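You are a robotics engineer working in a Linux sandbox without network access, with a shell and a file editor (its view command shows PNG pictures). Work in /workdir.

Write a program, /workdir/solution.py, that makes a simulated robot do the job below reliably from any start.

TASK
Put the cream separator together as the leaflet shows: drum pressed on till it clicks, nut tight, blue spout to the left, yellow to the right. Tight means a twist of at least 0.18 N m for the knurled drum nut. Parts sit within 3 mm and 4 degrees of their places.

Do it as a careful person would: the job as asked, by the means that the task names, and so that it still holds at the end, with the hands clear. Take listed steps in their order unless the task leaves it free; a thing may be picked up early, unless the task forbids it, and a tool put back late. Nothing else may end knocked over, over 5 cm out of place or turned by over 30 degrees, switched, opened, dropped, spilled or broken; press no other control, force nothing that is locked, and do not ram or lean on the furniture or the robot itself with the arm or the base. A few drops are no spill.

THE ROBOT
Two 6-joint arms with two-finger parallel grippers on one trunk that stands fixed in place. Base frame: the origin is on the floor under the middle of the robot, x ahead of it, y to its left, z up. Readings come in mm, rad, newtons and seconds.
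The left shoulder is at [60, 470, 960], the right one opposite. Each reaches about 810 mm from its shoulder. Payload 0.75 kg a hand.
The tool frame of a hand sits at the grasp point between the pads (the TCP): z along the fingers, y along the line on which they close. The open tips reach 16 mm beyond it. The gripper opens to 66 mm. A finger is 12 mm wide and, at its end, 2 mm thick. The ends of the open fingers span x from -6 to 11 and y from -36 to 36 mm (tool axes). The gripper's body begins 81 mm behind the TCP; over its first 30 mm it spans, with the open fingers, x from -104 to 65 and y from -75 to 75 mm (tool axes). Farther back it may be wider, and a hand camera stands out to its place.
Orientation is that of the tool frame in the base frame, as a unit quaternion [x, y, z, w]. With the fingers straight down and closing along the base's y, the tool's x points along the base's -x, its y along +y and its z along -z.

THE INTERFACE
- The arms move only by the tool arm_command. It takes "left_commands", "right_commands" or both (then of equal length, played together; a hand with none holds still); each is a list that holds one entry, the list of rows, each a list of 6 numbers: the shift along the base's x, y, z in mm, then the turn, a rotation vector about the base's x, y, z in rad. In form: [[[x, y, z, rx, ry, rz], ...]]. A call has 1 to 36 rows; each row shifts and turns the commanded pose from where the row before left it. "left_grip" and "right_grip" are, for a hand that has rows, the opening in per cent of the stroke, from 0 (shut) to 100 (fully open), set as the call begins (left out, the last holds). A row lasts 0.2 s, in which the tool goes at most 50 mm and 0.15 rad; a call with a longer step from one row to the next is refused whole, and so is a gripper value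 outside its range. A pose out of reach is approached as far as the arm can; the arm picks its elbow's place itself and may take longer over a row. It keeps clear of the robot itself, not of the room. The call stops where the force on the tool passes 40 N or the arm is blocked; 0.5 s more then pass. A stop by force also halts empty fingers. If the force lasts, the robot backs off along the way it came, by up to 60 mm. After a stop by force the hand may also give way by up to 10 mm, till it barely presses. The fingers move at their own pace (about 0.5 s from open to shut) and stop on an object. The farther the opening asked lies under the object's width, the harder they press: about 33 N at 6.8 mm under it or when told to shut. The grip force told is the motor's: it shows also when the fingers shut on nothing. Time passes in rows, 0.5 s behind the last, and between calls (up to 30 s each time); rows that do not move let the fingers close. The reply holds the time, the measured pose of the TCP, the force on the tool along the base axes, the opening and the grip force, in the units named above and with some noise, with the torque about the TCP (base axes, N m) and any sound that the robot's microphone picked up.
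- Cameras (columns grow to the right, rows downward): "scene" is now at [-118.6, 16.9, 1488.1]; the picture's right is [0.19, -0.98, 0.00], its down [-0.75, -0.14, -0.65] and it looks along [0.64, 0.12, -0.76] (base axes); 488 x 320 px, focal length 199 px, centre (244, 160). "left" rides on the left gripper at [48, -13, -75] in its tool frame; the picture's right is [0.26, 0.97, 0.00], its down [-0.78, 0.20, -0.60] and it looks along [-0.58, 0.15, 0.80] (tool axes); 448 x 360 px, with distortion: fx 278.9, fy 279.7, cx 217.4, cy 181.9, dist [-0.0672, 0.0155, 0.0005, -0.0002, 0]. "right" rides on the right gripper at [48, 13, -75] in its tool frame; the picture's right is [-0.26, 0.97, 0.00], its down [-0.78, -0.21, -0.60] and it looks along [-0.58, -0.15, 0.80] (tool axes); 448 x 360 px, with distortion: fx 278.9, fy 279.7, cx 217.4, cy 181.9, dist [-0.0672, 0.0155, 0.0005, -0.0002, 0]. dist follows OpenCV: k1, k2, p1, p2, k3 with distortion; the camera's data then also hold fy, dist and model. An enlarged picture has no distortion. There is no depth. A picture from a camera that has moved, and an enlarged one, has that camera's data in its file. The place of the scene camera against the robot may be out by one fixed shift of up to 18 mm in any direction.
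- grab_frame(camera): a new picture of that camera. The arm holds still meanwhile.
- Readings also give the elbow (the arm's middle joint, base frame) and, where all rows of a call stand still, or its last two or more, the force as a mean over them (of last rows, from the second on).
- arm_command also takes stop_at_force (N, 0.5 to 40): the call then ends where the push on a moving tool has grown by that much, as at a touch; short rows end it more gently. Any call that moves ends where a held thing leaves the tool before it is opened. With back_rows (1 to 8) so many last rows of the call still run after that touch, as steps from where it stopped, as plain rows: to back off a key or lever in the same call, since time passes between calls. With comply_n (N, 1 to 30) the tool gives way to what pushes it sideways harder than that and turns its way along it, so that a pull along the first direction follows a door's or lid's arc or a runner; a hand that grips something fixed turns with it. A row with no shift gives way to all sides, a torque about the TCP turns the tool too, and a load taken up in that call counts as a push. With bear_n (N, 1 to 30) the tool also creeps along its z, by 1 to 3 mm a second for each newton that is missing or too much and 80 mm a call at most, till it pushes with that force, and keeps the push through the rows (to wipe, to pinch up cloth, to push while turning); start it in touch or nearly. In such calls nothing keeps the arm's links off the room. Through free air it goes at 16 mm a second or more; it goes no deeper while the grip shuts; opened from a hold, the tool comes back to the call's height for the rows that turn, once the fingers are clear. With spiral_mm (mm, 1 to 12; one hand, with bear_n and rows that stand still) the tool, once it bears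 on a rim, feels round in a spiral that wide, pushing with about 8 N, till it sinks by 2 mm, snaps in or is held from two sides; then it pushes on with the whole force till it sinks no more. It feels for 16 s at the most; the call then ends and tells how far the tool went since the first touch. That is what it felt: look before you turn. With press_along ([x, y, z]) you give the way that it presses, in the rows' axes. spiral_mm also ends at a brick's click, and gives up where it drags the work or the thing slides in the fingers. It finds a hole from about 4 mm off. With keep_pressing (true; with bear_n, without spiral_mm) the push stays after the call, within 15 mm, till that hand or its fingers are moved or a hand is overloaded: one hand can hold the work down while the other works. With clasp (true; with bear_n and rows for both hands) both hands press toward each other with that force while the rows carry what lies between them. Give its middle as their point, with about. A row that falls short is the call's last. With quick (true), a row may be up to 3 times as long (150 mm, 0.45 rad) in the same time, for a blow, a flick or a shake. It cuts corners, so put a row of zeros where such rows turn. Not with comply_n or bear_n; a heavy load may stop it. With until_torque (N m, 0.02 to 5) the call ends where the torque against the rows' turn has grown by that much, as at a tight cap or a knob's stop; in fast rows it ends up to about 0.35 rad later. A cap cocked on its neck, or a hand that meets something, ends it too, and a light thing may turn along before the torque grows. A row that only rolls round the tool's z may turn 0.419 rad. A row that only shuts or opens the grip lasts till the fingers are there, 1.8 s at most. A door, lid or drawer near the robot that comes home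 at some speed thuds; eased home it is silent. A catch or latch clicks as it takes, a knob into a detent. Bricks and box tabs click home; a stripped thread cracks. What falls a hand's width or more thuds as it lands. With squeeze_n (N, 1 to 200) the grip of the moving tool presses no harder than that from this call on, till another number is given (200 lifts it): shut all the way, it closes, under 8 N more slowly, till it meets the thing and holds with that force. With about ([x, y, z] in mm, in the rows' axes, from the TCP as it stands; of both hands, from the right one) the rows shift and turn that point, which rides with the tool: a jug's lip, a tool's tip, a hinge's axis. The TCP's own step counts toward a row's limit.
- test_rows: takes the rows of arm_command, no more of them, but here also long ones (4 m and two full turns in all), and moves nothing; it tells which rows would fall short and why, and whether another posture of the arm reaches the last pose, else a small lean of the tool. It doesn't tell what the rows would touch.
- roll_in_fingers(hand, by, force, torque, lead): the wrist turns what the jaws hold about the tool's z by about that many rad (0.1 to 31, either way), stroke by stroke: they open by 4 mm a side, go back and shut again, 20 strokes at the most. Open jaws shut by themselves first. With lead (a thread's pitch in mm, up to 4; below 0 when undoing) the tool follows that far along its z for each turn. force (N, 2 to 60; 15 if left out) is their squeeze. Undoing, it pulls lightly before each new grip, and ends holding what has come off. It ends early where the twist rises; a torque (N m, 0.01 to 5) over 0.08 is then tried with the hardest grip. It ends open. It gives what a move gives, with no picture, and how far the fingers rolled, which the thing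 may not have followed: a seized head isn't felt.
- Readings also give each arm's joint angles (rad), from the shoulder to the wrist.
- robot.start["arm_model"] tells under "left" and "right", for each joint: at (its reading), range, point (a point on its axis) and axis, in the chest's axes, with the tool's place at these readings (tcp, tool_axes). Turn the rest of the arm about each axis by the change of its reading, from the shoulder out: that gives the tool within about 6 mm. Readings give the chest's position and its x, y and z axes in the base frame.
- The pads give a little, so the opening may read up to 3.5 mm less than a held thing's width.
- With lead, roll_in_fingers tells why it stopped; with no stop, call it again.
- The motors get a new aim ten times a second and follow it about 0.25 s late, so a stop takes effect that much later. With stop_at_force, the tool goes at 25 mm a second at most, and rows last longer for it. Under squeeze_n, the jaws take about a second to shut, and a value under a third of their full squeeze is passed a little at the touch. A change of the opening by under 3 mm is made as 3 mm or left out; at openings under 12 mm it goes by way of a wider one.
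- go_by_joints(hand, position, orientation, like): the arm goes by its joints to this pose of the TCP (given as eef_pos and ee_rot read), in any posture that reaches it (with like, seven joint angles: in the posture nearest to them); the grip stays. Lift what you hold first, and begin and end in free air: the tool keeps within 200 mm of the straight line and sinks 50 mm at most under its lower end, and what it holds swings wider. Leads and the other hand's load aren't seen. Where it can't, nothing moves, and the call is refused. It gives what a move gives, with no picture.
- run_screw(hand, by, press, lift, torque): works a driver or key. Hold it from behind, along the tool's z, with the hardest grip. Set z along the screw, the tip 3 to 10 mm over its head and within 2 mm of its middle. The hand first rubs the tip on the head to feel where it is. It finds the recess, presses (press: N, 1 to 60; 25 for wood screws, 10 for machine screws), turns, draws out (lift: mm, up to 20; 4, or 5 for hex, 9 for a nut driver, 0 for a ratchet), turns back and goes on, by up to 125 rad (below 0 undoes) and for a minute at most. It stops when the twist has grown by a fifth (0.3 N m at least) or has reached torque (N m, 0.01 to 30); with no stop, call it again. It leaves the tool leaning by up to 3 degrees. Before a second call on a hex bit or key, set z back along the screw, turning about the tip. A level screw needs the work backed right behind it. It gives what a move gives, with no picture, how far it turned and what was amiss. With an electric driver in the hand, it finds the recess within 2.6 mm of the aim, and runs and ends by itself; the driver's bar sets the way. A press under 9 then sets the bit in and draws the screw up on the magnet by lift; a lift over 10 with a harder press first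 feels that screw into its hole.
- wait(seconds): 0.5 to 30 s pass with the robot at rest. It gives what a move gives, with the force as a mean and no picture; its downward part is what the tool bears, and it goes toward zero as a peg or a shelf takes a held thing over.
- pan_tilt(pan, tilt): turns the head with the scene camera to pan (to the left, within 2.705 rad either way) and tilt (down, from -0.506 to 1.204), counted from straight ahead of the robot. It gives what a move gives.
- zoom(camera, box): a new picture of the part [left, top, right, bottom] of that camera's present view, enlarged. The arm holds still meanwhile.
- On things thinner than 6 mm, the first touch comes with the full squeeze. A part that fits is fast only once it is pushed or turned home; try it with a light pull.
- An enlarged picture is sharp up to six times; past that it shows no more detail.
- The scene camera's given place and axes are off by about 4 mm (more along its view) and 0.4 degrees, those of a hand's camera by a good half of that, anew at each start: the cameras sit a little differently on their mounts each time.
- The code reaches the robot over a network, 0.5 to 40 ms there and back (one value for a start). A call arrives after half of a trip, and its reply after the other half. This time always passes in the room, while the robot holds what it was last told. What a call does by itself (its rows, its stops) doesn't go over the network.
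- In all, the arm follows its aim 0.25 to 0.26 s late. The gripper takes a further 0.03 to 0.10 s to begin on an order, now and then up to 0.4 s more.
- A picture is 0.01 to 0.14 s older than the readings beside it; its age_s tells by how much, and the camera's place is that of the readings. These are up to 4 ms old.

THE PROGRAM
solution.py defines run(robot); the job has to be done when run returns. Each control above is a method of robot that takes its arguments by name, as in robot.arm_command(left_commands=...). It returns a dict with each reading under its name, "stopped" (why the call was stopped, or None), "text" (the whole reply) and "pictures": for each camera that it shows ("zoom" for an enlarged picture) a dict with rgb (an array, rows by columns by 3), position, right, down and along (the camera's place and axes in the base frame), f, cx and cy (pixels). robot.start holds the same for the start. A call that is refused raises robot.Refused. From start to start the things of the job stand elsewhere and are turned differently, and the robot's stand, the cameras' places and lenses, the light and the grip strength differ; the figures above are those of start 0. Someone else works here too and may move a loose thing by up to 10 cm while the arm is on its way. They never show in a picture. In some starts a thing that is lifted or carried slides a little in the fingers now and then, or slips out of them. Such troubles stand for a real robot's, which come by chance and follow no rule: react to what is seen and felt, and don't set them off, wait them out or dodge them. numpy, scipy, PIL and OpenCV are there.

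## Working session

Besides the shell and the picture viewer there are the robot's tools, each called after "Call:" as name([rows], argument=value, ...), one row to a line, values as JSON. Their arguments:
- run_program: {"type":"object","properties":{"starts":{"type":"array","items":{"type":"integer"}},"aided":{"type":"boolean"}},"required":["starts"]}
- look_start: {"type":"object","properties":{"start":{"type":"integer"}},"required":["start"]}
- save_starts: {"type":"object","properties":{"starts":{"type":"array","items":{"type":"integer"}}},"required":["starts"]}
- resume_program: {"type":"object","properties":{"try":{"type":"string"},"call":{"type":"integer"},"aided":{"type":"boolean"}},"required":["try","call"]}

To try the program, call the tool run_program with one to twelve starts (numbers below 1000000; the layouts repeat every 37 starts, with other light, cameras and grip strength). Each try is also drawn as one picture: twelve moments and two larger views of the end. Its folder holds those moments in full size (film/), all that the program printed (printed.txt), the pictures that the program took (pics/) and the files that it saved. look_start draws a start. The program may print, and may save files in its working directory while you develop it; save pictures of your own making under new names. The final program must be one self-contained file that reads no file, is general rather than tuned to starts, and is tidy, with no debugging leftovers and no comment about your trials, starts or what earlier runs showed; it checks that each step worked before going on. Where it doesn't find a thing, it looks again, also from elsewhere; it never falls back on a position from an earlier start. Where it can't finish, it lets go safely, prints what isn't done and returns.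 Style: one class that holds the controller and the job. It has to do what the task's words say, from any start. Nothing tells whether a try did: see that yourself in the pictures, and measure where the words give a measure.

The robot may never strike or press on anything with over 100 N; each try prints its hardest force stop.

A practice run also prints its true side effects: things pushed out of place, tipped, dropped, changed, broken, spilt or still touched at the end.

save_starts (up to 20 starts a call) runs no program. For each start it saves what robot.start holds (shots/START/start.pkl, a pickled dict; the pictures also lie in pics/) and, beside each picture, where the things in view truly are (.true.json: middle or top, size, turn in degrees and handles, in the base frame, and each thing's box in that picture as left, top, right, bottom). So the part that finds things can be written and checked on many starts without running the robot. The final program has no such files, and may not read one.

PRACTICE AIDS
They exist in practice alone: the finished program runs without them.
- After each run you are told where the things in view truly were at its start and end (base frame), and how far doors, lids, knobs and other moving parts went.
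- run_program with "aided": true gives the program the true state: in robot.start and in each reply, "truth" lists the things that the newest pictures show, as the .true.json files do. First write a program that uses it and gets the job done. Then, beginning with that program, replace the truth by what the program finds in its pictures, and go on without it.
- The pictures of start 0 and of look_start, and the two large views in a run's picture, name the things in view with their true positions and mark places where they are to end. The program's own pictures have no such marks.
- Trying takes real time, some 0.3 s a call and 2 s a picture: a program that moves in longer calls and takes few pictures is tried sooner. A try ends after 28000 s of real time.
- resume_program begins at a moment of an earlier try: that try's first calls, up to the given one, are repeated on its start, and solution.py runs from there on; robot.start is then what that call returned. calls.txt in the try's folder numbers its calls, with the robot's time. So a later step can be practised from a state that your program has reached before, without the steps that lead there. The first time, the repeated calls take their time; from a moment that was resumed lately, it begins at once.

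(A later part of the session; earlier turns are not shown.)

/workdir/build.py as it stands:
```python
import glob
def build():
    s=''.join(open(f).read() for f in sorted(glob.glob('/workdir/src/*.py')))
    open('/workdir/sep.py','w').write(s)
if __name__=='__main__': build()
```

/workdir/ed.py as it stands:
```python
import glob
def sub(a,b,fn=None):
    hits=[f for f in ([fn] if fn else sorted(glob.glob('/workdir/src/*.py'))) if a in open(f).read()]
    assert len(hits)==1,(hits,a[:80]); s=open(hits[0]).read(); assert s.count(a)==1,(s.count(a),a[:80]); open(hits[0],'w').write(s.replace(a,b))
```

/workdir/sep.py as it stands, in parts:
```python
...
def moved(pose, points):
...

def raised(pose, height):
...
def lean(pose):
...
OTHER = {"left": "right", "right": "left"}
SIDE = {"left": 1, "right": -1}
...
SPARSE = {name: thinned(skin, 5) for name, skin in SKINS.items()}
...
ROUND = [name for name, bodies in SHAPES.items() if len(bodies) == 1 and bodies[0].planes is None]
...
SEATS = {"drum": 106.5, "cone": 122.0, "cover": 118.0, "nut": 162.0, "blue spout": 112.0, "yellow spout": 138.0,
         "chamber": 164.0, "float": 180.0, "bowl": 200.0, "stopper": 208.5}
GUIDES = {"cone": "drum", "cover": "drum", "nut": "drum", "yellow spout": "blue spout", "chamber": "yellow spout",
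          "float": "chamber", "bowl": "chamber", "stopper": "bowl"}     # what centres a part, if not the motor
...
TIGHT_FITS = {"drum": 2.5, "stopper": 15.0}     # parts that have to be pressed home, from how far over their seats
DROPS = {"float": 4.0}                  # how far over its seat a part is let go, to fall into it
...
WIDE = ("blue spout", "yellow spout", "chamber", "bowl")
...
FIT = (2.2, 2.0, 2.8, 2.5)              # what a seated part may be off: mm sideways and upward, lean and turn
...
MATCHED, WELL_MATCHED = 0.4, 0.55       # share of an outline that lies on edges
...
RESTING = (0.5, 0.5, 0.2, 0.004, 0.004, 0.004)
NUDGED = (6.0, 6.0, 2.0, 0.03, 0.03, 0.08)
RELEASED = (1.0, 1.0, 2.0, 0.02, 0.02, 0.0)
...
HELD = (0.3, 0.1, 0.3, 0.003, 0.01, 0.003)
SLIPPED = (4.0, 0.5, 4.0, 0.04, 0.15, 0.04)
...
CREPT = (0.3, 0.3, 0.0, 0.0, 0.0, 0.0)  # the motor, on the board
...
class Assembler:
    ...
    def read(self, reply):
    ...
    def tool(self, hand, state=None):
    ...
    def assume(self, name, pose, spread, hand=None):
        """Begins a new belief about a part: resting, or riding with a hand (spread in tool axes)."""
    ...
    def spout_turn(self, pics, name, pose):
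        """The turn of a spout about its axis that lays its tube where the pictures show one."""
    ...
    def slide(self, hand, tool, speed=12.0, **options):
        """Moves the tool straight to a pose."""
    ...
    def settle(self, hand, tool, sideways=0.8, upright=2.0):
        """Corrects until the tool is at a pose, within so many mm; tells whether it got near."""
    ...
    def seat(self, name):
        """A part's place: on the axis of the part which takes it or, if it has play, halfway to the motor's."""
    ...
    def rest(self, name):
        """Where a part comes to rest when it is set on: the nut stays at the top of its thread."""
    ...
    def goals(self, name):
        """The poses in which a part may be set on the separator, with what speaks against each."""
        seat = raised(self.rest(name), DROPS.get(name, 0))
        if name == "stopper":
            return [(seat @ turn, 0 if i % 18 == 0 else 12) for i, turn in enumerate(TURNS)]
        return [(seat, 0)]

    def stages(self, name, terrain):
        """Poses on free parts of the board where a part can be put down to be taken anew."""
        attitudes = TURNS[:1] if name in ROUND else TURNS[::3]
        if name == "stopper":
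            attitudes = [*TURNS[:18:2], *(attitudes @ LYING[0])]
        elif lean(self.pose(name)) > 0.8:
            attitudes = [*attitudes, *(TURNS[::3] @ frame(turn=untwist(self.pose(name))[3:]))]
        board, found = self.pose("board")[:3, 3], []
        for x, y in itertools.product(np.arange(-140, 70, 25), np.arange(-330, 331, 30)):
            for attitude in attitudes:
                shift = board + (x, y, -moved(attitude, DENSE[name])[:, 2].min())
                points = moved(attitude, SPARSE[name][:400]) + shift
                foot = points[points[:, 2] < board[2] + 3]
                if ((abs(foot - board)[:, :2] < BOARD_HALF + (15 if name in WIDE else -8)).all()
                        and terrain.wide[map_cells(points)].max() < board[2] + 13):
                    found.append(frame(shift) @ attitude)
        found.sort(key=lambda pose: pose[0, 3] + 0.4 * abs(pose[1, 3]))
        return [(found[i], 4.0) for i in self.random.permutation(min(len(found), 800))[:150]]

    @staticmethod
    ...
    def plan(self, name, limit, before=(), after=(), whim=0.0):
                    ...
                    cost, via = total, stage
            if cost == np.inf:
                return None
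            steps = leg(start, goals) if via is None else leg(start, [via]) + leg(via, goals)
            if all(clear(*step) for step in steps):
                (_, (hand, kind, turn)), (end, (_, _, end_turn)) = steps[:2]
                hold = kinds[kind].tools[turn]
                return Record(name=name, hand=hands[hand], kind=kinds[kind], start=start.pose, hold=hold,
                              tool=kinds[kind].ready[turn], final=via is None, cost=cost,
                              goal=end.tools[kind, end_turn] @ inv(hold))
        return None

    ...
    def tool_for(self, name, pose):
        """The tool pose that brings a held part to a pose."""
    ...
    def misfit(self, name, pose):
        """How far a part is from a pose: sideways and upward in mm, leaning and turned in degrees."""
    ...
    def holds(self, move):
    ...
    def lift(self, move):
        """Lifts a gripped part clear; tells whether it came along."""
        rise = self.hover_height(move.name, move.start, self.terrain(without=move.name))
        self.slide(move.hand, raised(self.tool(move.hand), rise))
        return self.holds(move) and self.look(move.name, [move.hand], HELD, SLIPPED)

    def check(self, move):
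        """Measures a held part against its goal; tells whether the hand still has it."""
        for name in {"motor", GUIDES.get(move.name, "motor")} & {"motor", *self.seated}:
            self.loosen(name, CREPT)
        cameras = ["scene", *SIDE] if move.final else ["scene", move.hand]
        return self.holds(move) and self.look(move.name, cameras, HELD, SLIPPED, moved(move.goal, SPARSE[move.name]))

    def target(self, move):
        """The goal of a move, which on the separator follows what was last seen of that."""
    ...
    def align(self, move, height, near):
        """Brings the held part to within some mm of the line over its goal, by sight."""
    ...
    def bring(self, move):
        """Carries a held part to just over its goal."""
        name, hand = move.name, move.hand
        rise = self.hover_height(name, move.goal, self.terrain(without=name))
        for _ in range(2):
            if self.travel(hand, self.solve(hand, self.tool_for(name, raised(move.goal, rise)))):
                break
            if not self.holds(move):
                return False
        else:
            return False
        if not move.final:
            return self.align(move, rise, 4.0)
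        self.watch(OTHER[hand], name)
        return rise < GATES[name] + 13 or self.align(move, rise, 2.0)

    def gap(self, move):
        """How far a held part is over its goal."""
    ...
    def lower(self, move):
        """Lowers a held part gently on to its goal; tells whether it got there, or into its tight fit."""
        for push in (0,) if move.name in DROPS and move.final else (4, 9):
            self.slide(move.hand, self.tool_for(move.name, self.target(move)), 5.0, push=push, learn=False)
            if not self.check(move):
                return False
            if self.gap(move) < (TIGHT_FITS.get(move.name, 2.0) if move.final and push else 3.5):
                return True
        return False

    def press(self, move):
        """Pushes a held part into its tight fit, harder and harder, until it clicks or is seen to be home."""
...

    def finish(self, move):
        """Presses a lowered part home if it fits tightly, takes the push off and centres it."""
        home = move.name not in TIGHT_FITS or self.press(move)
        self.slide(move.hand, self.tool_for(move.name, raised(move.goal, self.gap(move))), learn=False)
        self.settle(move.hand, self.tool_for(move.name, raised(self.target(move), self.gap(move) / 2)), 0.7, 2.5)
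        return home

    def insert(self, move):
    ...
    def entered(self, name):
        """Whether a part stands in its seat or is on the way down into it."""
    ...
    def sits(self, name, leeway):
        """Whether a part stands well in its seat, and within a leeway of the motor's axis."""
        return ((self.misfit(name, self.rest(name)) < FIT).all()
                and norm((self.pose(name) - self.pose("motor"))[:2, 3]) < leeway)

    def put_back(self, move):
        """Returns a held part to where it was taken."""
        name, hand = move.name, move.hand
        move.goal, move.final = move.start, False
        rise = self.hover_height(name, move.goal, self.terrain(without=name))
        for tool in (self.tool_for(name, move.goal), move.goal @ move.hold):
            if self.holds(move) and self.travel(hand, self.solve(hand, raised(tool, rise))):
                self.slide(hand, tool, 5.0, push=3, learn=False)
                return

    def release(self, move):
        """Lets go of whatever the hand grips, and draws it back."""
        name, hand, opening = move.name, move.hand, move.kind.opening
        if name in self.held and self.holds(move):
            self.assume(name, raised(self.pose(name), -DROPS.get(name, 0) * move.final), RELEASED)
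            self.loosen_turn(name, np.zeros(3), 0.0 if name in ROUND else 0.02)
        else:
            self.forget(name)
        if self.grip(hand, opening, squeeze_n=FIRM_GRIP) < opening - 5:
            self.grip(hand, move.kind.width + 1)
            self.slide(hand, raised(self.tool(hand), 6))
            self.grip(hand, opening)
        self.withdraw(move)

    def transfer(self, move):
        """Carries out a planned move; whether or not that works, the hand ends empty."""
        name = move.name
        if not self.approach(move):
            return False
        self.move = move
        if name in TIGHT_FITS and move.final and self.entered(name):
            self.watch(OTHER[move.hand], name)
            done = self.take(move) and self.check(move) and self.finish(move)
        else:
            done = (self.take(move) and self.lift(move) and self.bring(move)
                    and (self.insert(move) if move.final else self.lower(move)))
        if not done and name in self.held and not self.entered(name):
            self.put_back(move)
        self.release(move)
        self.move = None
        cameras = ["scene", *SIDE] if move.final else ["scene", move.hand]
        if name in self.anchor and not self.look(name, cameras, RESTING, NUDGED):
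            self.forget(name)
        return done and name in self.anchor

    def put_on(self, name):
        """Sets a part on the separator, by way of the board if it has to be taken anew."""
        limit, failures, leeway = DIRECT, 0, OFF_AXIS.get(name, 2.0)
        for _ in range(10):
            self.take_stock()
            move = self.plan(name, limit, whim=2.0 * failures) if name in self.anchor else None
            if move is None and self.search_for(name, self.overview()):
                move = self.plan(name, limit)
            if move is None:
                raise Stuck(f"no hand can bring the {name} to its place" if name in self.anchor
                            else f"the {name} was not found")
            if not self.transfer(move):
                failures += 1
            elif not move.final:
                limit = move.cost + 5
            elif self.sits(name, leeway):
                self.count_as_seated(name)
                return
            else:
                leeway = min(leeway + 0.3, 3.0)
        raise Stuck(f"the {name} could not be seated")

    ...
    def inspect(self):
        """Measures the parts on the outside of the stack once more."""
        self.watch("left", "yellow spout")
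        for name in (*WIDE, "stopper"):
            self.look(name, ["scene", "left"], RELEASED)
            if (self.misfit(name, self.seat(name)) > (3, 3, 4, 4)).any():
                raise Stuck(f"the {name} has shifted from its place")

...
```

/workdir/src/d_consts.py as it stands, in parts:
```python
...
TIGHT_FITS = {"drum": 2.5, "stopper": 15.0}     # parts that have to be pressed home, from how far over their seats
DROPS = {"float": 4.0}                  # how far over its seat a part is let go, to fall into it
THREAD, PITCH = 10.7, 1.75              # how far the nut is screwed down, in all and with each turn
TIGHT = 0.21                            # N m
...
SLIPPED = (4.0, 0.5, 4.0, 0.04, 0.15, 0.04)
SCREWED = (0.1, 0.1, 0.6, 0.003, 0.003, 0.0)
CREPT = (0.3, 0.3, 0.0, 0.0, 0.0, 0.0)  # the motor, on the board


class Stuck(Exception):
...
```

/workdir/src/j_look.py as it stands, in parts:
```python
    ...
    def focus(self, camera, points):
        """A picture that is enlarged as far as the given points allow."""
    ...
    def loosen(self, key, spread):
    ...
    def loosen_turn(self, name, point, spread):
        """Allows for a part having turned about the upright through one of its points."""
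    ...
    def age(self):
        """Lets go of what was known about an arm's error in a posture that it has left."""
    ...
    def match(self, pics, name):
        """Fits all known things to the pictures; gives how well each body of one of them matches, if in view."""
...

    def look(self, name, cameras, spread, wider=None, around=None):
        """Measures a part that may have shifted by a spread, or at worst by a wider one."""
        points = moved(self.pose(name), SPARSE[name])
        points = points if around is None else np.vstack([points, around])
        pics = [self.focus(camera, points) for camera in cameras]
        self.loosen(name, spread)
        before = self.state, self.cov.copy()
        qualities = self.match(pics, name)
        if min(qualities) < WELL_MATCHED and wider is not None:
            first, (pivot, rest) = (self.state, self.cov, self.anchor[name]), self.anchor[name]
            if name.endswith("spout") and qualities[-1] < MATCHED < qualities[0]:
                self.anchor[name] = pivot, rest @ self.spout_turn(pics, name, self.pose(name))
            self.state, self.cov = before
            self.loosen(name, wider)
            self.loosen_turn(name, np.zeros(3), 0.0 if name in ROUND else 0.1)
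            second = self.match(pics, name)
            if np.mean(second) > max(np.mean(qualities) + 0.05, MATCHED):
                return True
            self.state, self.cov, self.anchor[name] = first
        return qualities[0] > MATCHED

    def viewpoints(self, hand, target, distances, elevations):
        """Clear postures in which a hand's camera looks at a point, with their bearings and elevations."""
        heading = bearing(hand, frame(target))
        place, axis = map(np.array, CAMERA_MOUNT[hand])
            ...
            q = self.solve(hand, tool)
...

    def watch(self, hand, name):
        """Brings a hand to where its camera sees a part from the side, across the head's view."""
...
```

```bash
cd /workdir && sed -n '/PLAN stopper right w44 tilt 46/,$p' runs/035_start62/log.txt | cut -c1-200 | head -90; sed -n '/PLAN drum/,/PLAN drum left w14 tilt 22/p' runs/035_start54/log.txt | cut -c1-170
```

```text
PLAN stopper right w44 tilt 46->45 final True cost 2.9 0.3s
CHECKPOINT sto884 call 885
  route right True 3.6s
  886 grip r 64 -> 64.0 f0.2
  888 drive r 39 miss [1.7 1.3 1.4|1.2 -0.6 0.2] F [-4 -9  2] w64.0 
 0889 match stopper q0.96/0.48 R:sto96/35,sto48/88 (22.8 167.2 9.7 tilt -85.8 4.0 yaw -94.0) err[ 0.9  2.9 -0.4] tt93
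 0889b match stopper q0.95/0.65 R:sto95/34,sto65/88 (24.7 167.9 10.6 tilt -84.9 3.9 yaw -93.8) err[ 2.8  3.4 -1.4] tt93
  890 drive r 5 miss [-0.1 1.6 1.9|0.7 -0.1 0.4] F [-5 -8  3] w64.0 
 0891 match stopper q0.97/0.62 R:sto97/35,sto62/94 (24.1 167.4 11.4 tilt -84.5 3.9 yaw -93.9) err[ 2.2  3.  -1.1] tt93
  892 drive r 3 miss [1.2 1.1 2.3|0.5 -0.2 0.2] F [-4 -9  2] w64.0 
 0893 match stopper q0.97/0.62 R:sto97/37,sto62/98 (24.1 167.4 11.6 tilt -84.4 3.9 yaw -93.9) err[ 2.3  3.  -1. ] tt93
  894 drive r 1 miss [2.2 1.7 1.8|0.3 -0.3 0.2] F [ 0 -2  2] w64.0 
  895 drive r 1 miss [1.4 1.4 2.0|0.4 -0.0 0.1] F [ 4 10 -2] w64.0 
  896 drive r 1 miss [1.4 -0.5 1.8|0.0 -0.1 -0.2] F [2 3 1] w64.0 
  897 drive r 1 miss [1.5 0.0 1.7|0.0 -0.3 0.0] F [-1 -2  5] w64.0 
  898 drive r 1 miss [1.1 0.0 1.2|-0.3 -0.2 0.4] F [-1 -4  4] w64.0 
  899 grip r 0 -> 42.9 f33.3
  900 drive r 2 miss [-0.5 -0.3 -5.2|0.1 0.3 -0.2] F [ 5 10 -5] w42.9 
 0901 match stopper q0.98/0.69 R:sto98/37,sto69/58 (22.2 166.0 20.7 tilt -84.8 4.5 yaw -94.5) err[0.3 3.1 1.3] tt93
  route right False 0.4s
 901 TRAVEL False
  route right False 0.4s
 901 TRAVEL False
 901 BRING False
  902 drive r 9 miss [0.0 1.1 -0.1|-0.1 0.4 -0.2] F [-3 -8  2] w42.9 
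  903 drive r 2 miss [-1.4 0.5 1.4|0.3 0.5 -0.3] F [0 2 4] w42.9 {'push': 3, 'learn': False}
 903 PUT_BACK None
  904 grip r 64 -> 63.9 f0.1
  905 drive r 5 miss [0.0 0.9 -2.0|0.1 0.2 0.2] F [ 3  7 -4] w63.9 
 0907 match stopper q0.77/0.59 S:mot26,blu33 R:sto77/107,sto59/92 (25.3 168.6 11.7 tilt -84.7 3.8 yaw -93.8) err[ 1.4  3.1 -0.6] tt93
TRANSFER stopper False 
TRUE stopper [-28.  169.  -43.1] yaw -94.0 tilt 93 foot [-4. 21.] motor [514.0, -125.0, 820.0] -90.0
 913 ASTRAY ['motor'] [('mot', np.float64(0.24), 74)]
  915 drive r 39 miss [-2.2 3.4 -3.0|0.2 0.4 0.6] F [ 3 -1  2] w63.9 
PLAN stopper left w44 tilt 13->80 final False cost 14.9 1.9s
CHECKPOINT sto921 call 922
  923 drive l 3 miss [-0.1 -0.2 1.7|-0.7 -0.1 0.1] F [-5  6  1] w65.8 
 0924 match stopper q0.90/0.74 L:sto90/23,sto74/50 (25.9 167.8 11.5 tilt -85.1 3.7 yaw -93.7) err[ 1.9  2.1 -0.5] tt93
  925 drive l 5 miss [2.3 1.4 -0.5|-0.2 -0.1 0.3] F [-4  6  2] w65.8 
 0926 match stopper q0.96/0.69 L:sto96/27,sto69/65 (25.7 167.8 11.6 tilt -85.1 3.7 yaw -93.7) err[ 1.8  2.2 -0.5] tt93
  927 drive l 2 miss [0.4 0.6 1.6|-0.3 -0.3 0.3] F [-4  6  4] w66.0 
 0928 match stopper q0.96/0.72 L:sto96/27,sto72/74 (25.8 168.0 11.7 tilt -85.1 3.6 yaw -93.6) err[ 1.9  2.3 -0.4] tt93
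  929 drive l 1 miss [0.1 -0.1 1.3|-0.3 -0.1 0.1] F [-4  7  2] w66.0 
  930 grip l 0 -> 42.8 f32.8
  931 drive l 2 miss [-1.3 -0.1 -3.9|0.1 0.5 0.3] F [ 0  0 -4] w42.8 
 0932 match stopper q0.98/0.67 L:sto98/27,sto67/53 (25.1 167.9 25.3 tilt -84.3 3.1 yaw -93.1) err[2.3 2.7 2.9] tt92
  934 drive l 9 miss [-2.3 0.3 0.7|0.1 -0.2 1.0] F [-1  6  2] w42.8 
  935 drive l 1 miss [-2.2 0.3 0.7|0.2 -0.3 1.0] F [ 1 -2 -2] w42.8 
  936 drive l 1 miss [-0.8 -0.5 -0.1|0.1 0.0 0.5] F [ 2 -4 -3] w42.8 
 0938 match stopper q0.73/0.44 S: L:sto73/27,sto44/52 (-141.4 301.3 14.1 tilt 0.8 0.6 yaw 140.7) err[-0.7  1.8  1.2] tt3
 0938b match stopper q0.90/0.70 S: L:sto90/25,sto70/54 (-144.5 295.5 12.7 tilt 2.2 3.6 yaw 142.7) err[-2.5 -1.3 -0.4] tt3
  939 drive l 2 miss [-0.1 -0.8 -0.3|-0.2 -0.1 0.3] F [0 0 2] w42.8 
 0941 match stopper q0.94/0.66 S: L:sto94/25,sto66/54 (-138.1 302.8 14.0 tilt -0.5 -0.4 yaw 140.3) err[-2.5 -0.6 -0.9] tt7
  942 drive l 2 miss [-1.7 2.4 -0.7|0.9 0.2 0.5] F [-2  2  6] w42.8 {'push': 4, 'learn': False}
 0944 match stopper q0.93/0.74 S: L:sto93/25,sto74/54 (-141.9 306.5 -0.5 tilt 0.6 -0.7 yaw 140.5) err[-2.3 -1.1 -0.5] tt7
  945 grip l 64 -> 63.8 f0.0
  946 drive l 6 miss [-0.8 -0.3 0.4|-0.0 0.0 0.4] F [ 0  1 -2] w63.8 
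 0948 match stopper q0.51 S: L:sto51/29 (-141.4 306.2 -3.4 tilt -0.1 -0.2 yaw 140.5) err[30.5 43.  39.7] tt93
 0948b match stopper q0.63 S: L:sto63/25 (-132.9 301.8 -4.0 tilt 0.1 -0.4 yaw 141.9) err[39.2 38.4 39.1] tt93
TRANSFER stopper True 
TRUE stopper [-172.   263.   -43.1] yaw 141.0 tilt 93 foot [-4. 21.] motor [514.0, -125.0, 820.0] -90.0
PLAN stopper right w44 tilt 45->45 final True cost 2.0 0.3s
CHECKPOINT sto954 call 955
  956 drive l 3 miss [-2.0 2.6 -2.1|0.8 0.3 -0.1] F [3 0 3] w63.8 
  957 drive r 23 miss [-0.1 -1.6 4.0|0.1 0.2 0.1] F [0 2 2] w63.9 
 0958 match stopper q0.00/0.03 R:sto0/26,sto3/92 (-132.9 301.8 -4.0 tilt 0.1 -0.4 yaw 141.9) err[39.1 38.5 39.1] tt93
 0958b match stopper q0.00/0.01 R:sto0/28,sto1/92 (-132.9 301.8 -4.0 tilt 0.1 -0.4 yaw 141.9) err[39.1 38.5 39.1] tt93
 958 APPROACH False
TRANSFER stopper False 
TRUE stopper [-172.   263.   -43.1] yaw 141.0 tilt 93 foot [-4. 21.] motor [514.0, -125.0, 820.0] -90.0
 964 ASTRAY ['stopper'] []
  965 drive r 20 miss [2.3 0.9 -0.2|0.2 0.2 0.3] F [3 0 3] w63.9 
 971 ASTRAY ['motor', 'stopper'] [('mot', np.float64(0.29), 115)]
 0971 match motor q0.29 S:mot29/115,blu41,yel17 (0.0 0.0 0.0 tilt -0.0 -0.0) err[ 0.  -0.   0.2] tt0
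 971 find stopper 3.2 6s (-134.4 308.3 6.7 tilt -38.5 -51.2 yaw -38.5) err[ 5.2  4.7 -6.2] tt93
PLAN stopper None
  978 grip l 66 -> 63.8 f0.1
  979 drive l 3 miss [-0.3 0.3 0.1|0.6 -0.3 0.1] F [-3  5 -1] w63.8 
 0980 match motor q0.41 L:mot41/54,blu30 (0.0 0.0 0.0 tilt -0.0 -0.0) err[ 0.  -0.   0.2] tt0
 980 find stopper 0.0 4s  
  981 drive l 3 miss [-1.5 -1.1 -1.8|0.2 0.2 -0.1] F [2 0 2] w63.8 
  982 grip r 66 -> 63.9 f0.1
  983 drive r 3 miss [-2.7 -1.3 -0.1|-0.1 0.3 -0.4] F [-5 -3 -4] w63.9 
 0984 match motor q0.11 R:mot11/60,blu41,yel16 (0.0 0.0 0.0 tilt -0.0 -0.0) err[ 0.  -0.   0.2] tt0
 984 find stopper 0.0 4s  
  985 drive r 3 miss [1.7 -0.5 -1.7|-0.3 -0.1 0.2] F [ 2 -1  3] w63.9 
  986 grip l 66 -> 63.8 f0.0
  987 drive l 3 miss [2.4 0.6 0.4|0.4 -0.1 -0.0] F [-2  3 -2] w63.8 
 0988 match motor q0.20 L:mot20/28 (0.0 0.0 0.0 tilt -0.0 -0.0) err[ 0.  -0.   0.2] tt0
 988 find stopper 3.0 5s (-137.4 306.9 10.7 tilt -38.9 -50.9 yaw -39.0) err[ 1.8  3.5 -1.1] tt93
PLAN drum left w14 tilt 15->15 final True cost 0.4 0.0s
CHECKPOINT dru36 call 37
  38 grip l 34 -> 34.1 f0.0
  39 drive l 3 miss [0.4 0.2 0.3|-0.0 0.0 0.3] F [2 0 2] w34.1 
 0040 match drum q0.71 L:dru71/313 (-203.3 59.2 0.1 tilt -0.1 -0.1) err[-0.3  0.1  0.6] tt0
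  41 drive l 4 miss [0.6 0.3 -0.5|0.0 -0.1 0.5] F [-1  3  1] w34.1 
 0042 match drum q0.71 L:dru71/337 (-203.2 59.2 0.1 tilt -0.1 -0.1) err[-0.2  0.1  0.6] tt0
  43 drive l 3 miss [0.7 1.8 0.3|0.2 -0.1 0.2] F [-3  3  1] w34.1 
 0044 match drum q0.73 L:dru73/317 (-203.2 59.3 0.1 tilt -0.1 -0.1) err[-0.3  0.2  0.6] tt0
  45 drive l 1 miss [0.7 0.5 0.2|0.2 0.0 -0.0] F [-3  4  2] w34.1 
  46 drive l 1 miss [0.8 -0.1 0.6|-0.0 0.0 -0.2] F [ 1 -3 -1] w34.1 
  47 drive l 1 miss [1.4 -0.7 0.3|-0.2 -0.3 -0.2] F [ 2 -1  0] w34.1 
  48 drive l 1 miss [0.3 0.0 -0.2|0.0 -0.1 -0.0] F [ 2 -1 -2] w34.1 
  49 grip l 0 -> 13.2 f28.3
  50 drive l 2 miss [-1.6 1.3 -4.1|0.5 0.4 0.0] F [-1  0 -5] w13.2 
 0051 match drum q0.76 L:dru76/161 (-205.5 61.3 10.4 tilt 0.3 -0.6) err[-0.3  1.  -0.1] tt0
   !52 arm_command stopped in row 5 (left hand): the held thing left the tool; the commanded pose is now the measured one stopped in row 5 (left hand): the held thing lef
  52 drive l 17 FAILED miss [-203.1 59.0 -39.3|0.8 0.4 -20.2] F [ 2 -1  1] w0.0 
 52 TRAVEL False
 52 BRING False
 52 PUT_BACK None
  53 grip l 34 -> 34.1 f0.2
  54 drive l 6 miss [-0.4 0.2 -1.8|0.2 0.4 -0.0] F [ 0  0 -2] w34.1 
TRANSFER drum False 
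TRUE drum [-206.    62.    -0.5] yaw -85.0 tilt 0 foot [ 0. 69.] motor [515.0, 75.0, 820.0] -90.0
 60 ASTRAY ['drum'] []
  61 drive l 3 miss [-1.6 0.1 -2.3|-0.2 0.1 -0.1] F [2 0 2] w34.1 
 67 ASTRAY ['drum'] []
 67 find drum 2.7 3s (-206.8 62.5 0.0 tilt -0.0 -0.0) err[-0.8  0.5  0.5] tt0
PLAN drum left w14 tilt 22->23 final True cost 1.7 0.0s
```

```bash
cd /workdir && cat src/g_find.py; cat src/a_head.py
```

```text
    # ------------------------------------------------------------ finding things

    def ground(self, points, doubt=0.0):
        """The height of the board or the table under the points; within a doubt of the edge, the table's."""
        if "board" not in self.anchor:
            return np.full(points.shape[:-1], TABLE + BOARD_THICKNESS)
        on_board = (abs(points[..., :2] - self.pose("board")[:2, 3]) < BOARD_HALF - doubt).all(-1)
        return TABLE + BOARD_THICKNESS * on_board

    def resting(self, name, spot, attitude):
        """The pose of a part with its middle over a spot, lowered on to the ground."""
        pose = frame((*(spot[:2] - moved(attitude, SHAPES[name][0].centre)[:2]), 0)) @ attitude
        points = moved(pose, SPARSE[name])
        return raised(pose, self.ground(spot) - moved(pose, SKINS[name])[:, 2].min()
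                      if np.ptp(self.ground(points)) == 0 else (self.ground(points) - points[:, 2]).max())

    def colour(self, pic, name, state):
        camera = self.camera(pic, state)
        points = moved(self.pose(name, state), DENSE[name][:600])
        points = points + unit(camera[:3, 3] - points)
        points = points[in_picture(pic, moved(inv(camera), points))]
        points = points[unhidden(points, camera[:3, 3], self.obstacles(pic, state))]
        if len(points) < 5:
            return None
        columns, rows = project(pic, moved(inv(camera), points)).round().astype(int).T
        red, green, blue = np.log(pic.rgb[rows, columns].mean(0) + 1)
        return np.array([(red + green + blue) / 3, red - blue, green - (red + blue) / 2])

    def colour_match(self, pic, name, state):
        colour, board = (self.colour(pic, key, state) if key in self.anchor else None for key in (name, "board"))
        if colour is None or board is None:
            return 1.0
        return 1 / (1 + norm((colour - board - COLOURS[name]) / (0.7, 0.45, 0.18)) ** 4)

    def unexplained(self, pic):
        """The picture without the edges of the things that are known already."""
        to_camera, covered = inv(self.camera(pic)), np.zeros(pic.field.shape, np.uint8)
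        bodies = [(body, self.pose(name)) for name in self.anchor if name != "board" for body in SHAPES[name]]
        for hand in SIDE:
            bodies += self.arm_bodies(hand)[:2 if hand == pic.camera else None]
        for body, pose in bodies:
            points = moved(to_camera @ pose, body.skin[::len(body.skin) // 1500 + 1])
            points = points[(points[:, 2] > 25) & (abs(points[:, :2]).max(1) < 1.3 * points[:, 2])]
            if len(points):
                cv2.fillConvexPoly(covered, cv2.convexHull(project(pic, points).round().astype(np.int32)), 1)
        field = pic.field * (cv2.dilate(covered, np.ones((5, 5))) == 0)
        return Record(**{**vars(pic), "field": field, "blurred": {}})

    def proposals(self, pic, name, attitudes, low, high):
        """The likeliest resting poses of a part within a rectangle, best first."""
        pic, camera, found = self.unexplained(pic), self.camera(pic), []
        bodies = SHAPES[name][:1] if name.endswith("spout") else SHAPES[name]
        counts = np.ceil((high - low) / 160).astype(int)
        cell = (high - low) / counts
        offsets = np.stack(np.meshgrid(*(np.arange(-c / 2, c / 2, 4) for c in cell), [0]), -1).reshape(-1, 3)
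        for index, attitude in itertools.product(np.ndindex(*counts), attitudes):
            spot = np.r_[low + (np.array(index) + 0.5) * cell, 0]
            pose = frame(spot - moved(attitude, bodies[0].centre)) @ attitude
            pose = raised(pose, self.ground(spot) - moved(pose, SPARSE[name])[:, 2].min())
            points, tangents = visible_outline(pic, camera, bodies, pose, as_obstacles(bodies, pose), 7)
            if len(points) < 8:
                continue
            points = moved(pose, points)
            normals = trace(pic, camera, points, tangents @ pose[:3, :3].T)[1]
            shifts = offsets + np.outer(self.ground(spot + offsets) - self.ground(spot), UP)
            local = (moved(inv(camera), points).astype(np.float32)[:, None]
                     + (shifts @ camera[:3, :3]).astype(np.float32))
            scores = agreement(pic, project(pic, local).transpose(0, 2, 1), normals, 2.5) / (len(points) + 10)
            for _ in range(2):
                best = scores.argmax()
                found.append((scores[best], spot + offsets[best], attitude))
                scores[norm(offsets - offsets[best], axis=1) < 25] = -1
        chosen = []
        for _, spot, attitude in sorted(found, key=lambda entry: -entry[0]):
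            if len(chosen) < 10 and all(norm(spot - other) > 15 or abs(attitude - turned).max() > 0.5
                                        for other, turned in chosen):
                chosen.append((spot, attitude))
        return chosen

    def spout_turn(self, pics, name, pose):
        """The turn of a spout about its axis that lays its tube where the pictures show one."""
        def score(turn):
            trial, total, count = pose @ turn, 0.0, 10
            for pic, camera in zip(pics, cameras):
                points, tangents = visible_outline(pic, camera, SHAPES[name][1:], trial,
                                                   as_obstacles(SHAPES[name], trial), 3)
                pixels, normals, _ = trace(pic, camera, moved(trial, points), tangents @ trial[:3, :3].T)
                total, count = total + agreement(pic, pixels[..., None], normals, 2.5)[0], count + len(points)
            return total / count

        cameras = [self.camera(pic) for pic in pics]
        return max(about(2, np.radians(np.arange(0, 360, 2))), key=score)

    def guesses(self, pic, name, spot, attitude):
        """Poses near a proposal with their spreads: on the board, on the table, and across the board's edge."""
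        pose = self.resting(name, spot, attitude)
        spin = 0.0 if name in ROUND and abs(attitude[2, 2]) > 0.99 else 0.1
        if name.endswith("spout"):
            pose = pose @ self.spout_turn([pic], name, pose)
        if abs(attitude[2, 2]) < 0.99 and name in SEATS:
            return [(pose, (5, 5, 4, 0.15, 0.15, 0.1))]
        level = raised(pose, self.ground(spot) - moved(pose, SKINS[name])[:, 2].min())
        flat = (5, 5, 0.3, 0.003, 0.003, spin)
        if name not in SEATS:
            return [(level, flat)]
        heights = moved(attitude, SKINS[name])[:, 2]
        foot = norm(SKINS[name][heights < heights.min() + 1, :2], axis=1).max()
        ray, found = moved(level, SHAPES[name][0].centre) - self.camera(pic)[:3, 3], []
        for floor in (TABLE, TABLE + BOARD_THICKNESS):
            shift = ray / ray[2] * (floor - self.ground(spot))
            away = (spot + shift - self.pose("board")[:3, 3])[:2]
            beyond = abs(away) - BOARD_HALF
            if beyond.max() > foot - 3 if floor == TABLE else beyond.max() < 3:
                found.append((frame(shift) @ level, flat))
        if -10 < beyond.max() < foot + 10 and foot > BOARD_THICKNESS:
            outward = np.r_[np.sign(away) * (beyond == beyond.max()), 0]
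            slope = np.arctan(BOARD_THICKNESS / (foot + max(beyond.max(), 0)))
            tipped = frame(turn=slope * np.cross(UP, outward)) @ frame(turn=untwist(pose)[3:])
            found.append((self.resting(name, spot, tipped), (5, 5, 2, 0.08, 0.08, spin)))
        return found

    def find(self, name, pics, ways, low, high):
        """Searches a rectangle for a part in groups of attitudes; the first picture proposes, all judge."""
        self.forget(name)
        best, most = None, 0.0
        for spot, attitude in [entry for way in ways for entry in self.proposals(pics[0], name, way, low, high)]:
            for pose, spread in self.guesses(pics[0], name, spot, attitude):
                self.assume(name, pose, spread)
                views = self.views(pics, [name], self.state)
                if views:
                    state = self.search(views, self.state)
                    views = self.views(pics, [name], state)
                if views:
                    state, _ = self.refine(views, state)
                    count = sum(len(view.points) for view in views)
                    quality = (sum(view.quality * len(view.points) for view in views) / count
                               * self.colour_match(pics[0], name, state))
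                    evidence, points = (quality - 0.35) * np.sqrt(count), moved(self.pose(name, state), DENSE[name])
                    sunk = (self.ground(points, 2.5) - points[:, 2]).max() > 6.5
                    if quality > 0.45 and evidence > max(most, 1.0) and not sunk:
                        best, most = (self.pose(name, state), spread), evidence
                self.forget(name)
        if best:
            self.assume(name, best[0], np.array(best[1]) * 0.6)
            self.fit(pics, [name])
        return most

"""Puts the cream separator together, guided by the head camera and both hand cameras.

Lengths are in mm, angles in rad, poses are 4 x 4 matrices. One filter holds everything that is
uncertain (camera errors, arm errors, the poses of the parts) and is fed by matching the outlines
of the parts' shapes against the edges in the pictures.
"""
import functools
import itertools
from types import SimpleNamespace as Record

import cv2
import numpy as np
from numpy.linalg import inv, norm
from scipy.spatial import ConvexHull, cKDTree
from scipy.spatial.transform import Rotation

PI = np.pi
UP = np.array([0.0, 0.0, 1.0])


# ---------------------------------------------------------------- poses

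def frame(shift=(0, 0, 0), turn=(0, 0, 0)):
    pose = np.eye(4)
    pose[:3, :3] = cv2.Rodrigues(np.array(turn, float))[0]
    pose[:3, 3] = shift
    return pose


def twist(step):
    return frame(step[:3], step[3:])


def untwist(pose):
    return np.r_[pose[:3, 3], Rotation.from_matrix(pose[:3, :3]).as_rotvec()]


def about(axis, angle):
    """Turns about a coordinate axis, for one angle or an array of them."""
    i, j = (axis + 1) % 3, (axis + 2) % 3
    pose = np.zeros(np.shape(angle) + (4, 4))
    pose[..., axis, axis] = pose[..., 3, 3] = 1
    pose[..., i, i] = pose[..., j, j] = np.cos(angle)
    pose[..., j, i] = np.sin(angle)
    pose[..., i, j] = -np.sin(angle)
    return pose


def moved(pose, points):
    return points @ pose[:3, :3].T + pose[:3, 3]


def raised(pose, height):
    return frame(height * UP) @ pose


def unit(vectors):
    return vectors / (norm(vectors, axis=-1, keepdims=True) + 1e-12)


def lean(pose):
    return np.arccos(np.clip(pose[2, 2], -1, 1))


def tool_pointing(heading, tilt):
    """The tool turned to a heading and tilted outward from straight down, closing level."""
    return about(2, heading) @ about(1, PI - tilt)


# ---------------------------------------------------------------- the arms

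SHOULDERS = {"left": (60, 470, 960), "right": (60, -470, 960)}
OTHER = {"left": "right", "right": "left"}
SIDE = {"left": 1, "right": -1}
UPPER_ARM, FOREARM, WRIST_TO_TCP, ELBOW_BEND = 305.9, 300.0, 199.7, 0.1964
FLANGE = frame((WRIST_TO_TCP, 0, 0), (0, PI / 2, 0))
JOINT_AXES = (2, 1, 1, 0, 1, 2)
JOINT_LOW = np.array([-2.0, -1.5, 0.42, -2.6, 0.2, -2.7])
JOINT_HIGH = np.array([2.0, 1.2, 2.8, 2.6, 2.1, 2.7])
JOINT_GIVE = np.array([2.8, 2.8, 2.8, 12, 10, 10]) / 1000      # rad per N m
JOINT_PLAY = np.array([4.3, 4, 7, 2.5, 2, 4.5]) / 1000         # rad that friction holds back
STROKE = 66.0
TRUNK_FRONT, TRUNK_TOP = 190.0, 850.0


def link_frames(q):
    """The frames of the six links in the shoulder's axes; the last is the tool's."""
    waist = about(2, q[0])
    upper = waist @ about(1, q[1] + ELBOW_BEND - PI / 2)
    fore = upper @ frame((UPPER_ARM, 0, 0), (0, q[2] - ELBOW_BEND, 0))
    roll = fore @ frame((FOREARM, 0, 0), (q[3], 0, 0))
    pitch = roll @ about(1, q[4])
    return [waist, upper, fore, roll, pitch, pitch @ about(0, q[5]) @ FLANGE]


def joint_angles(tool):
    """Joint angles for tool poses in the shoulder's axes; out of reach gives a straight elbow."""
    wrist = tool[..., :3, 3] - WRIST_TO_TCP * tool[..., :3, 2]
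    span = norm(wrist, axis=-1)
    rise = np.arcsin(wrist[..., 2] / span)
    waist = np.arctan2(wrist[..., 1], wrist[..., 0])
    inner, outer = (np.arccos(np.clip((a * a + span ** 2 - b * b) / (2 * a * span), -1, 1))
                    for a, b in ((UPPER_ARM, FOREARM), (FOREARM, UPPER_ARM)))
    rest = about(1, rise - outer) @ about(2, -waist) @ tool @ inv(FLANGE)
    return np.stack([waist, PI / 2 - ELBOW_BEND - rise - inner, inner + outer + ELBOW_BEND,
                     np.arctan2(rest[..., 1, 0], -rest[..., 2, 0]),
                     np.arccos(np.clip(rest[..., 0, 0], -1, 1)),
                     np.arctan2(rest[..., 0, 1], rest[..., 0, 2])], -1)


def joint_torques(links, point, force, first=6):
    """What a force (N) at a point does to the first so many joints, in N m."""
    axes = np.array([link[:3, k] for link, k in zip(links, JOINT_AXES)])
    arms = point - np.array([link[:3, 3] for link in links])
    return (np.cross(arms, force) * axes).sum(1) * (np.arange(6) < first) / 1000


def weight_torques(links):
    masses = ((0.8, 1, (153, 0, 0)), (0.9, 2, (180, 0, 0)), (0.7, 5, (-8, 0, -115)))
    return sum(joint_torques(links, moved(links[k], np.array(centre)), -9.81 * mass * UP, k + 1)
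               for mass, k, centre in masses)


def bearing(hand, pose):
    """The heading from a hand's shoulder to a pose."""
    return np.arctan2(*(pose[:2, 3] - SHOULDERS[hand][:2])[::-1])


def within_range(q, slack=0.0):
    return ((q > JOINT_LOW - slack) & (q < JOINT_HIGH + slack)).all(-1)


def strain(q):
    """How awkward postures are; infinite beyond the joints' ranges."""
    stretch = (q[..., 1] - 1.1) / 0.05, (0.95 - q[..., 2]) / 0.3, (0.56 - q[..., 2]) / 0.06, (0.6 - q[..., 4]) / 0.3
    cost = (np.maximum(0, stretch) ** 2).sum(0) + 0.5 * q[..., 3] ** 2 + 0.15 * q[..., 5] ** 2
    return np.where(within_range(q), cost, np.inf)
```

```bash
cd /workdir && cp -r src old/src_035 && PYTHONPATH=. python - <<'E'
from ed import sub
import re
# look: staged spreads
s=open('src/j_look.py').read()
a=s.index('    def look(self'); b=s.index('    def viewpoints')
s=s[:a]+'''    def look(self, name, cameras, *spreads, around=None, more=()):
        """Measures a part that may have shifted, allowing for wider and wider spreads until it matches well."""
        points = moved(self.pose(name), SPARSE[name])
        points = points if around is None else np.vstack([points, around])
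        pics = [self.focus(camera, points) for camera in cameras] + list(more)
        self.age()
        state, cov, best = self.state, self.cov, None
        for spread in spreads:
            if best:
                if name.endswith("spout") and best.qualities[-1] < MATCHED < best.qualities[0]:
                    self.anchor[name] = best.anchor[0], best.anchor[1] @ self.spout_turn(pics, name, self.pose(name))
            self.state, self.cov = state, cov.copy()
            self.loosen(name, spread)
            self.loosen_turn(name, np.zeros(3), 0.1 if best and name not in ROUND else 0.0)
            qualities = self.match(pics, name)
            if best is None or np.mean(qualities) > max(np.mean(best.qualities) + 0.05, MATCHED):
                best = Record(qualities=qualities, state=self.state, cov=self.cov, anchor=self.anchor[name])
            self.state, self.cov, self.anchor[name] = best.state, best.cov, best.anchor
            if (min if spread is spreads[0] else np.mean)(best.qualities) > WELL_MATCHED:
                break
        return best.qualities[0] > MATCHED

    def stack_pictures(self, cameras):
        """Pictures of the whole separator, whose parts may have been pushed sideways on each other."""
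        riders = self.seated[list(SEATS).index(WIDE[0]):]
        self.loosen("motor", CREPT)
        for lowest, name in enumerate(riders):
            self.loosen_turn(name, np.zeros(3), 0.0 if name in ROUND else 0.005)
            for axis in (0, 1):
                rows = [self.slot[rider].start + axis for rider in riders[lowest:]]
                self.cov[np.ix_(rows, rows)] += SHEAR ** 2
        points = np.vstack([moved(self.pose(name), SPARSE[name]) for name in ("motor", *riders)])
        return [self.focus(camera, points) for camera in cameras]

'''+s[b:]
s=s.replace('''            if best:
                if name.endswith("spout") and best.qualities[-1] < MATCHED < best.qualities[0]:
                    self.anchor[name] = best.anchor[0], best.anchor[1] @ self.spout_turn(pics, name, self.pose(name))
''','''            if best and name.endswith("spout") and best.qualities[-1] < MATCHED < best.qualities[0]:
                self.anchor[name] = best.anchor[0], best.anchor[1] @ self.spout_turn(pics, name, self.pose(name))
''')
open('src/j_look.py','w').write(s)
sub('''SCREWED = (''','''SLID = (12.0, 0.5, 12.0, 0.04, 0.3, 0.04)
SCREWED = (''')
sub('''CREPT = (0.3, 0.3, 0.0, 0.0, 0.0, 0.0)  # the motor, on the board
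''','''CREPT = (0.3, 0.3, 0.0, 0.0, 0.0, 0.0)  # the motor, on the board
SHEAR = 0.5                             # a part of the stack, on the one under it
''')
sub('''DROPS = {"float": 4.0}                  # how far over its seat a part is let go, to fall into it
''','')
sub('''        seat = raised(self.rest(name), DROPS.get(name, 0))
''','''        seat = self.rest(name)
''')
sub('''        return self.holds(move) and self.look(move.name, [move.hand], HELD, SLIPPED)
''','''        return self.holds(move) and self.look(move.name, [move.hand], HELD, SLIPPED, SLID)

    def sight(self, move, *spreads):
        """Measures a part near its goal; on the separator, together with the parts that are on already."""
        more = self.stack_pictures(["scene", OTHER[move.hand]]) if move.final else []
        return self.look(move.name, ["scene", *SIDE] if move.watched else ["scene", move.hand], *spreads,
                         around=moved(move.goal, SPARSE[move.name]), more=more)
''')
sub('''        for name in {"motor", GUIDES.get(move.name, "motor")} & {"motor", *self.seated}:
            self.loosen(name, CREPT)
        cameras = ["scene", *SIDE] if move.final else ["scene", move.hand]
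        return self.holds(move) and self.look(move.name, cameras, HELD, SLIPPED, moved(move.goal, SPARSE[move.name]))
''','''        return self.holds(move) and self.sight(move, HELD, SLIPPED, SLID)
''')
sub('''        if not move.final:
            return self.align(move, rise, 4.0)
        self.watch(OTHER[hand], name)
''','''        if move.watched:
            self.watch(OTHER[hand], name)
        if not move.final:
            return self.align(move, rise, 4.0)
''')
sub('''        for push in (0,) if move.name in DROPS and move.final else (4, 9):
            self.slide(move.hand, self.tool_for(move.name, self.target(move)), 5.0, push=push, learn=False)
            if not self.check(move):
                return False
            if self.gap(move) < (TIGHT_FITS.get(move.name, 2.0) if move.final and push else 3.5):
''','''        loose = move.name in (*WIDE, "float")
        for push in (2, 6) if loose else (4, 9):
            self.slide(move.hand, self.tool_for(move.name, self.target(move)), 5.0, push=push, learn=False)
            if not self.check(move):
                return False
            if self.gap(move) < (TIGHT_FITS.get(move.name, 2.0) if move.final and not loose else 3.2):
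''')
sub('''    def finish(self, move):
        """Presses a lowered part home if it fits tightly, takes the push off and centres it."""
        home = move.name not in TIGHT_FITS or self.press(move)
        self.slide(move.hand, self.tool_for(move.name, raised(move.goal, self.gap(move))), learn=False)
        self.settle(move.hand, self.tool_for(move.name, raised(self.target(move), self.gap(move) / 2)), 0.7, 2.5)
        return home
''','''    def off_axis(self, name):
        return (self.pose(name) - self.pose("motor"))[:2, 3]

    def nested_under(self, name):
        """The parts that a seated one draws along, once their play is used up."""
        return [] if name == "float" else [lower for lower in self.seated if lower in WIDE]

    def shift(self, move, place):
        """Moves a held part sideways in its seat."""
        pose = raised(move.goal, self.gap(move) / 2)
        pose[:2, 3] = place
        self.settle(move.hand, self.tool_for(move.name, pose), 0.7, 2.5)

    def finish(self, move):
        """Presses a lowered part home if it fits tightly, takes the push off and centres it and those under it."""
        home = move.name not in TIGHT_FITS or self.press(move)
        self.slide(move.hand, self.tool_for(move.name, raised(move.goal, self.gap(move))), learn=False)
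        for lower in self.nested_under(move.name):
            for limit in (2.3, 1.5, 1.5, 1.5, 1.5):
                if norm(self.off_axis(lower)) < limit or not self.holds(move):
                    break
                self.shift(move, self.pose(move.name)[:2, 3] - self.off_axis(lower))
                self.check(move)
        self.shift(move, self.target(move)[:2, 3])
        return home
''')
sub('''        """Whether a part stands well in its seat, and within a leeway of the motor's axis."""
        return ((self.misfit(name, self.rest(name)) < FIT).all()
                and norm((self.pose(name) - self.pose("motor"))[:2, 3]) < leeway)
''','''        """Whether a part stands well in its seat, with the stack within a leeway of the motor's axis."""
        return ((self.misfit(name, self.rest(name)) < FIT).all() and norm(self.off_axis(name)) < leeway
                and all(norm(self.off_axis(lower)) < max(leeway, 2.6) for lower in self.nested_under(name)))
''')
sub('''                leeway = min(leeway + 0.3, 3.0)
''','''                leeway += 0.4
''')
sub('''                self.slide(hand, tool, 5.0, push=3, learn=False)
                return
''','''                self.slide(hand, tool, 5.0, push=3, learn=False)
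                self.slide(hand, self.tool(hand), learn=False)
                return
''')
sub('''            self.assume(name, raised(self.pose(name), -DROPS.get(name, 0) * move.final), RELEASED)
''','''            self.assume(name, self.pose(name), RELEASED)
''')
sub('''        if name in TIGHT_FITS and move.final and self.entered(name):''','''        if move.final and self.entered(name):''')
sub('''        cameras = ["scene", *SIDE] if move.final else ["scene", move.hand]
        if name in self.anchor and not self.look(name, cameras, RESTING, NUDGED):
''','''        if name in self.anchor and not self.sight(move, RESTING, NUDGED):
''')
sub('''                              tool=kinds[kind].ready[turn], final=via is None, cost=cost,
''','''                              tool=kinds[kind].ready[turn], final=via is None, cost=cost,
                              watched=via is None or name == "stopper",
''')
sub('''        return [(found[i], 4.0) for i in self.random.permutation(min(len(found), 800))[:150]]
''','''        toppled = name == "stopper" and lean(self.pose(name)) > 0.8
        return [(found[i], 8.0 if toppled and lean(found[i]) < 0.8 else 4.0)
                for i in self.random.permutation(min(len(found), 800))[:150]]
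''')
sub('''        for name in (*WIDE, "stopper"):
            self.look(name, ["scene", "left"], RELEASED)
            if (self.misfit(name, self.seat(name)) > (3, 3, 4, 4)).any():
''','''        more = self.stack_pictures(["scene", "left"])
        for name in (*WIDE, "stopper"):
            self.look(name, ["scene", "left"], RELEASED, more=more)
            if (self.misfit(name, self.seat(name)) > (3, 3, 4, 4)).any() or norm(self.off_axis(name)) > 3:
''')
E
grep -n "DROPS\|self.look(" src/*.py; python build.py; cat t6b.py; cat t14.py
```

```text
src/k_job.py:34:            if not self.look(name, [hand], RESTING, NUDGED):
src/k_job.py:40:        self.look(name, [hand], RESTING)
src/k_job.py:60:        return self.holds(move) and self.look(move.name, [move.hand], HELD, SLIPPED, SLID)
src/k_job.py:65:        return self.look(move.name, ["scene", *SIDE] if move.watched else ["scene", move.hand], *spreads,
src/k_job.py:282:                self.look("motor", [hand], CREPT)
src/k_job.py:319:        return any(self.look("nut", cameras, SCREWED, around=moved(self.pose("cover"), SPARSE["cover"]))
src/k_job.py:363:                self.look("nut", ["scene"], (0, 0, 2, 0, 0, 0))
src/k_job.py:388:            self.look(name, ["scene", "left"], RELEASED, more=more)
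from t6 import *
class A(Assembler):
    def take_stock(a): pass
    def transfer(a,m): a.out+=' ['+desc(a,m)+str((m.goal-a.pose('motor'))[:2,3].round())+']'; a.assume(m.name,m.goal,[0]*6)
for s in map(int,sys.argv[1:]):
    a=setup(s); a.__class__=A; t0=time.time(); a.out=f'{s}: '
    for n in SEATS:
        if n in('drum','blue spout'): a.free_stopper()
        a.out+=' '+n[:3]+':'; lim=DIRECT
        for k in range(3):
            m=a.plan(n,lim)
            if m is None: a.out+='NONE'; break
            a.out+=desc(a,m)+('' if m.final else '>')
            if m.final: break
            a.assume(n,m.goal,[0]*6); lim=m.cost+5
        a.assume(n,a.seat(n),[0]*6); a.count_as_seated(n)
    print(a.out,'%.0fs'%(time.time()-t0),flush=True)
"""replay the survey (find + calibration pictures) of logged runs"""
from t12 import *
import dev
def err(a,n,th):
    L=SKINS[n]; c=moved(a.pose(n),(L.max(0)+L.min(0))/2); o=np.array([*th['motor']['centre'][:2],758])-a.pose('motor')[:3,3]
    return c+o-th[n]['centre']
def survey(run):
    s=int(run.split('start')[1]); th=things(s); fs=sorted(glob.glob(f'runs/{run}/ov/00[012]*.pkl'))
    a,pics,_=load(fs[0]); a.match(pics,'motor'); ev={}
    for n in('leaflet',*BY_SIZE): ev[n]=a.find_loose(n,pics)
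    e0={n:err(a,n,th) for n in BY_SIZE if n in a.anchor and n in th}
    for f in fs[1:7]:
        b,p,nm=load(f)
        if nm!='motor': break
        a.now,a.reading,a.q=b.now,b.reading,b.q; a.match(p,'motor')
    out=run+' lf%.1f'%ev['leaflet']
    for n in BY_SIZE:
        out+=f' {n[:3]}{ev[n]:.1f}'
        if n in e0 and max(norm(e0[n]),norm(err(a,n,th)))>2.5: out+=f'{e0[n].round()}>{err(a,n,th).round()}t{th[n]["tilt"]}/{np.degrees(lean(a.pose(n))):.0f}'
    print(out,flush=True); return a
if __name__=='__main__':
    for r in sys.argv[1:]: a=survey(r)
```

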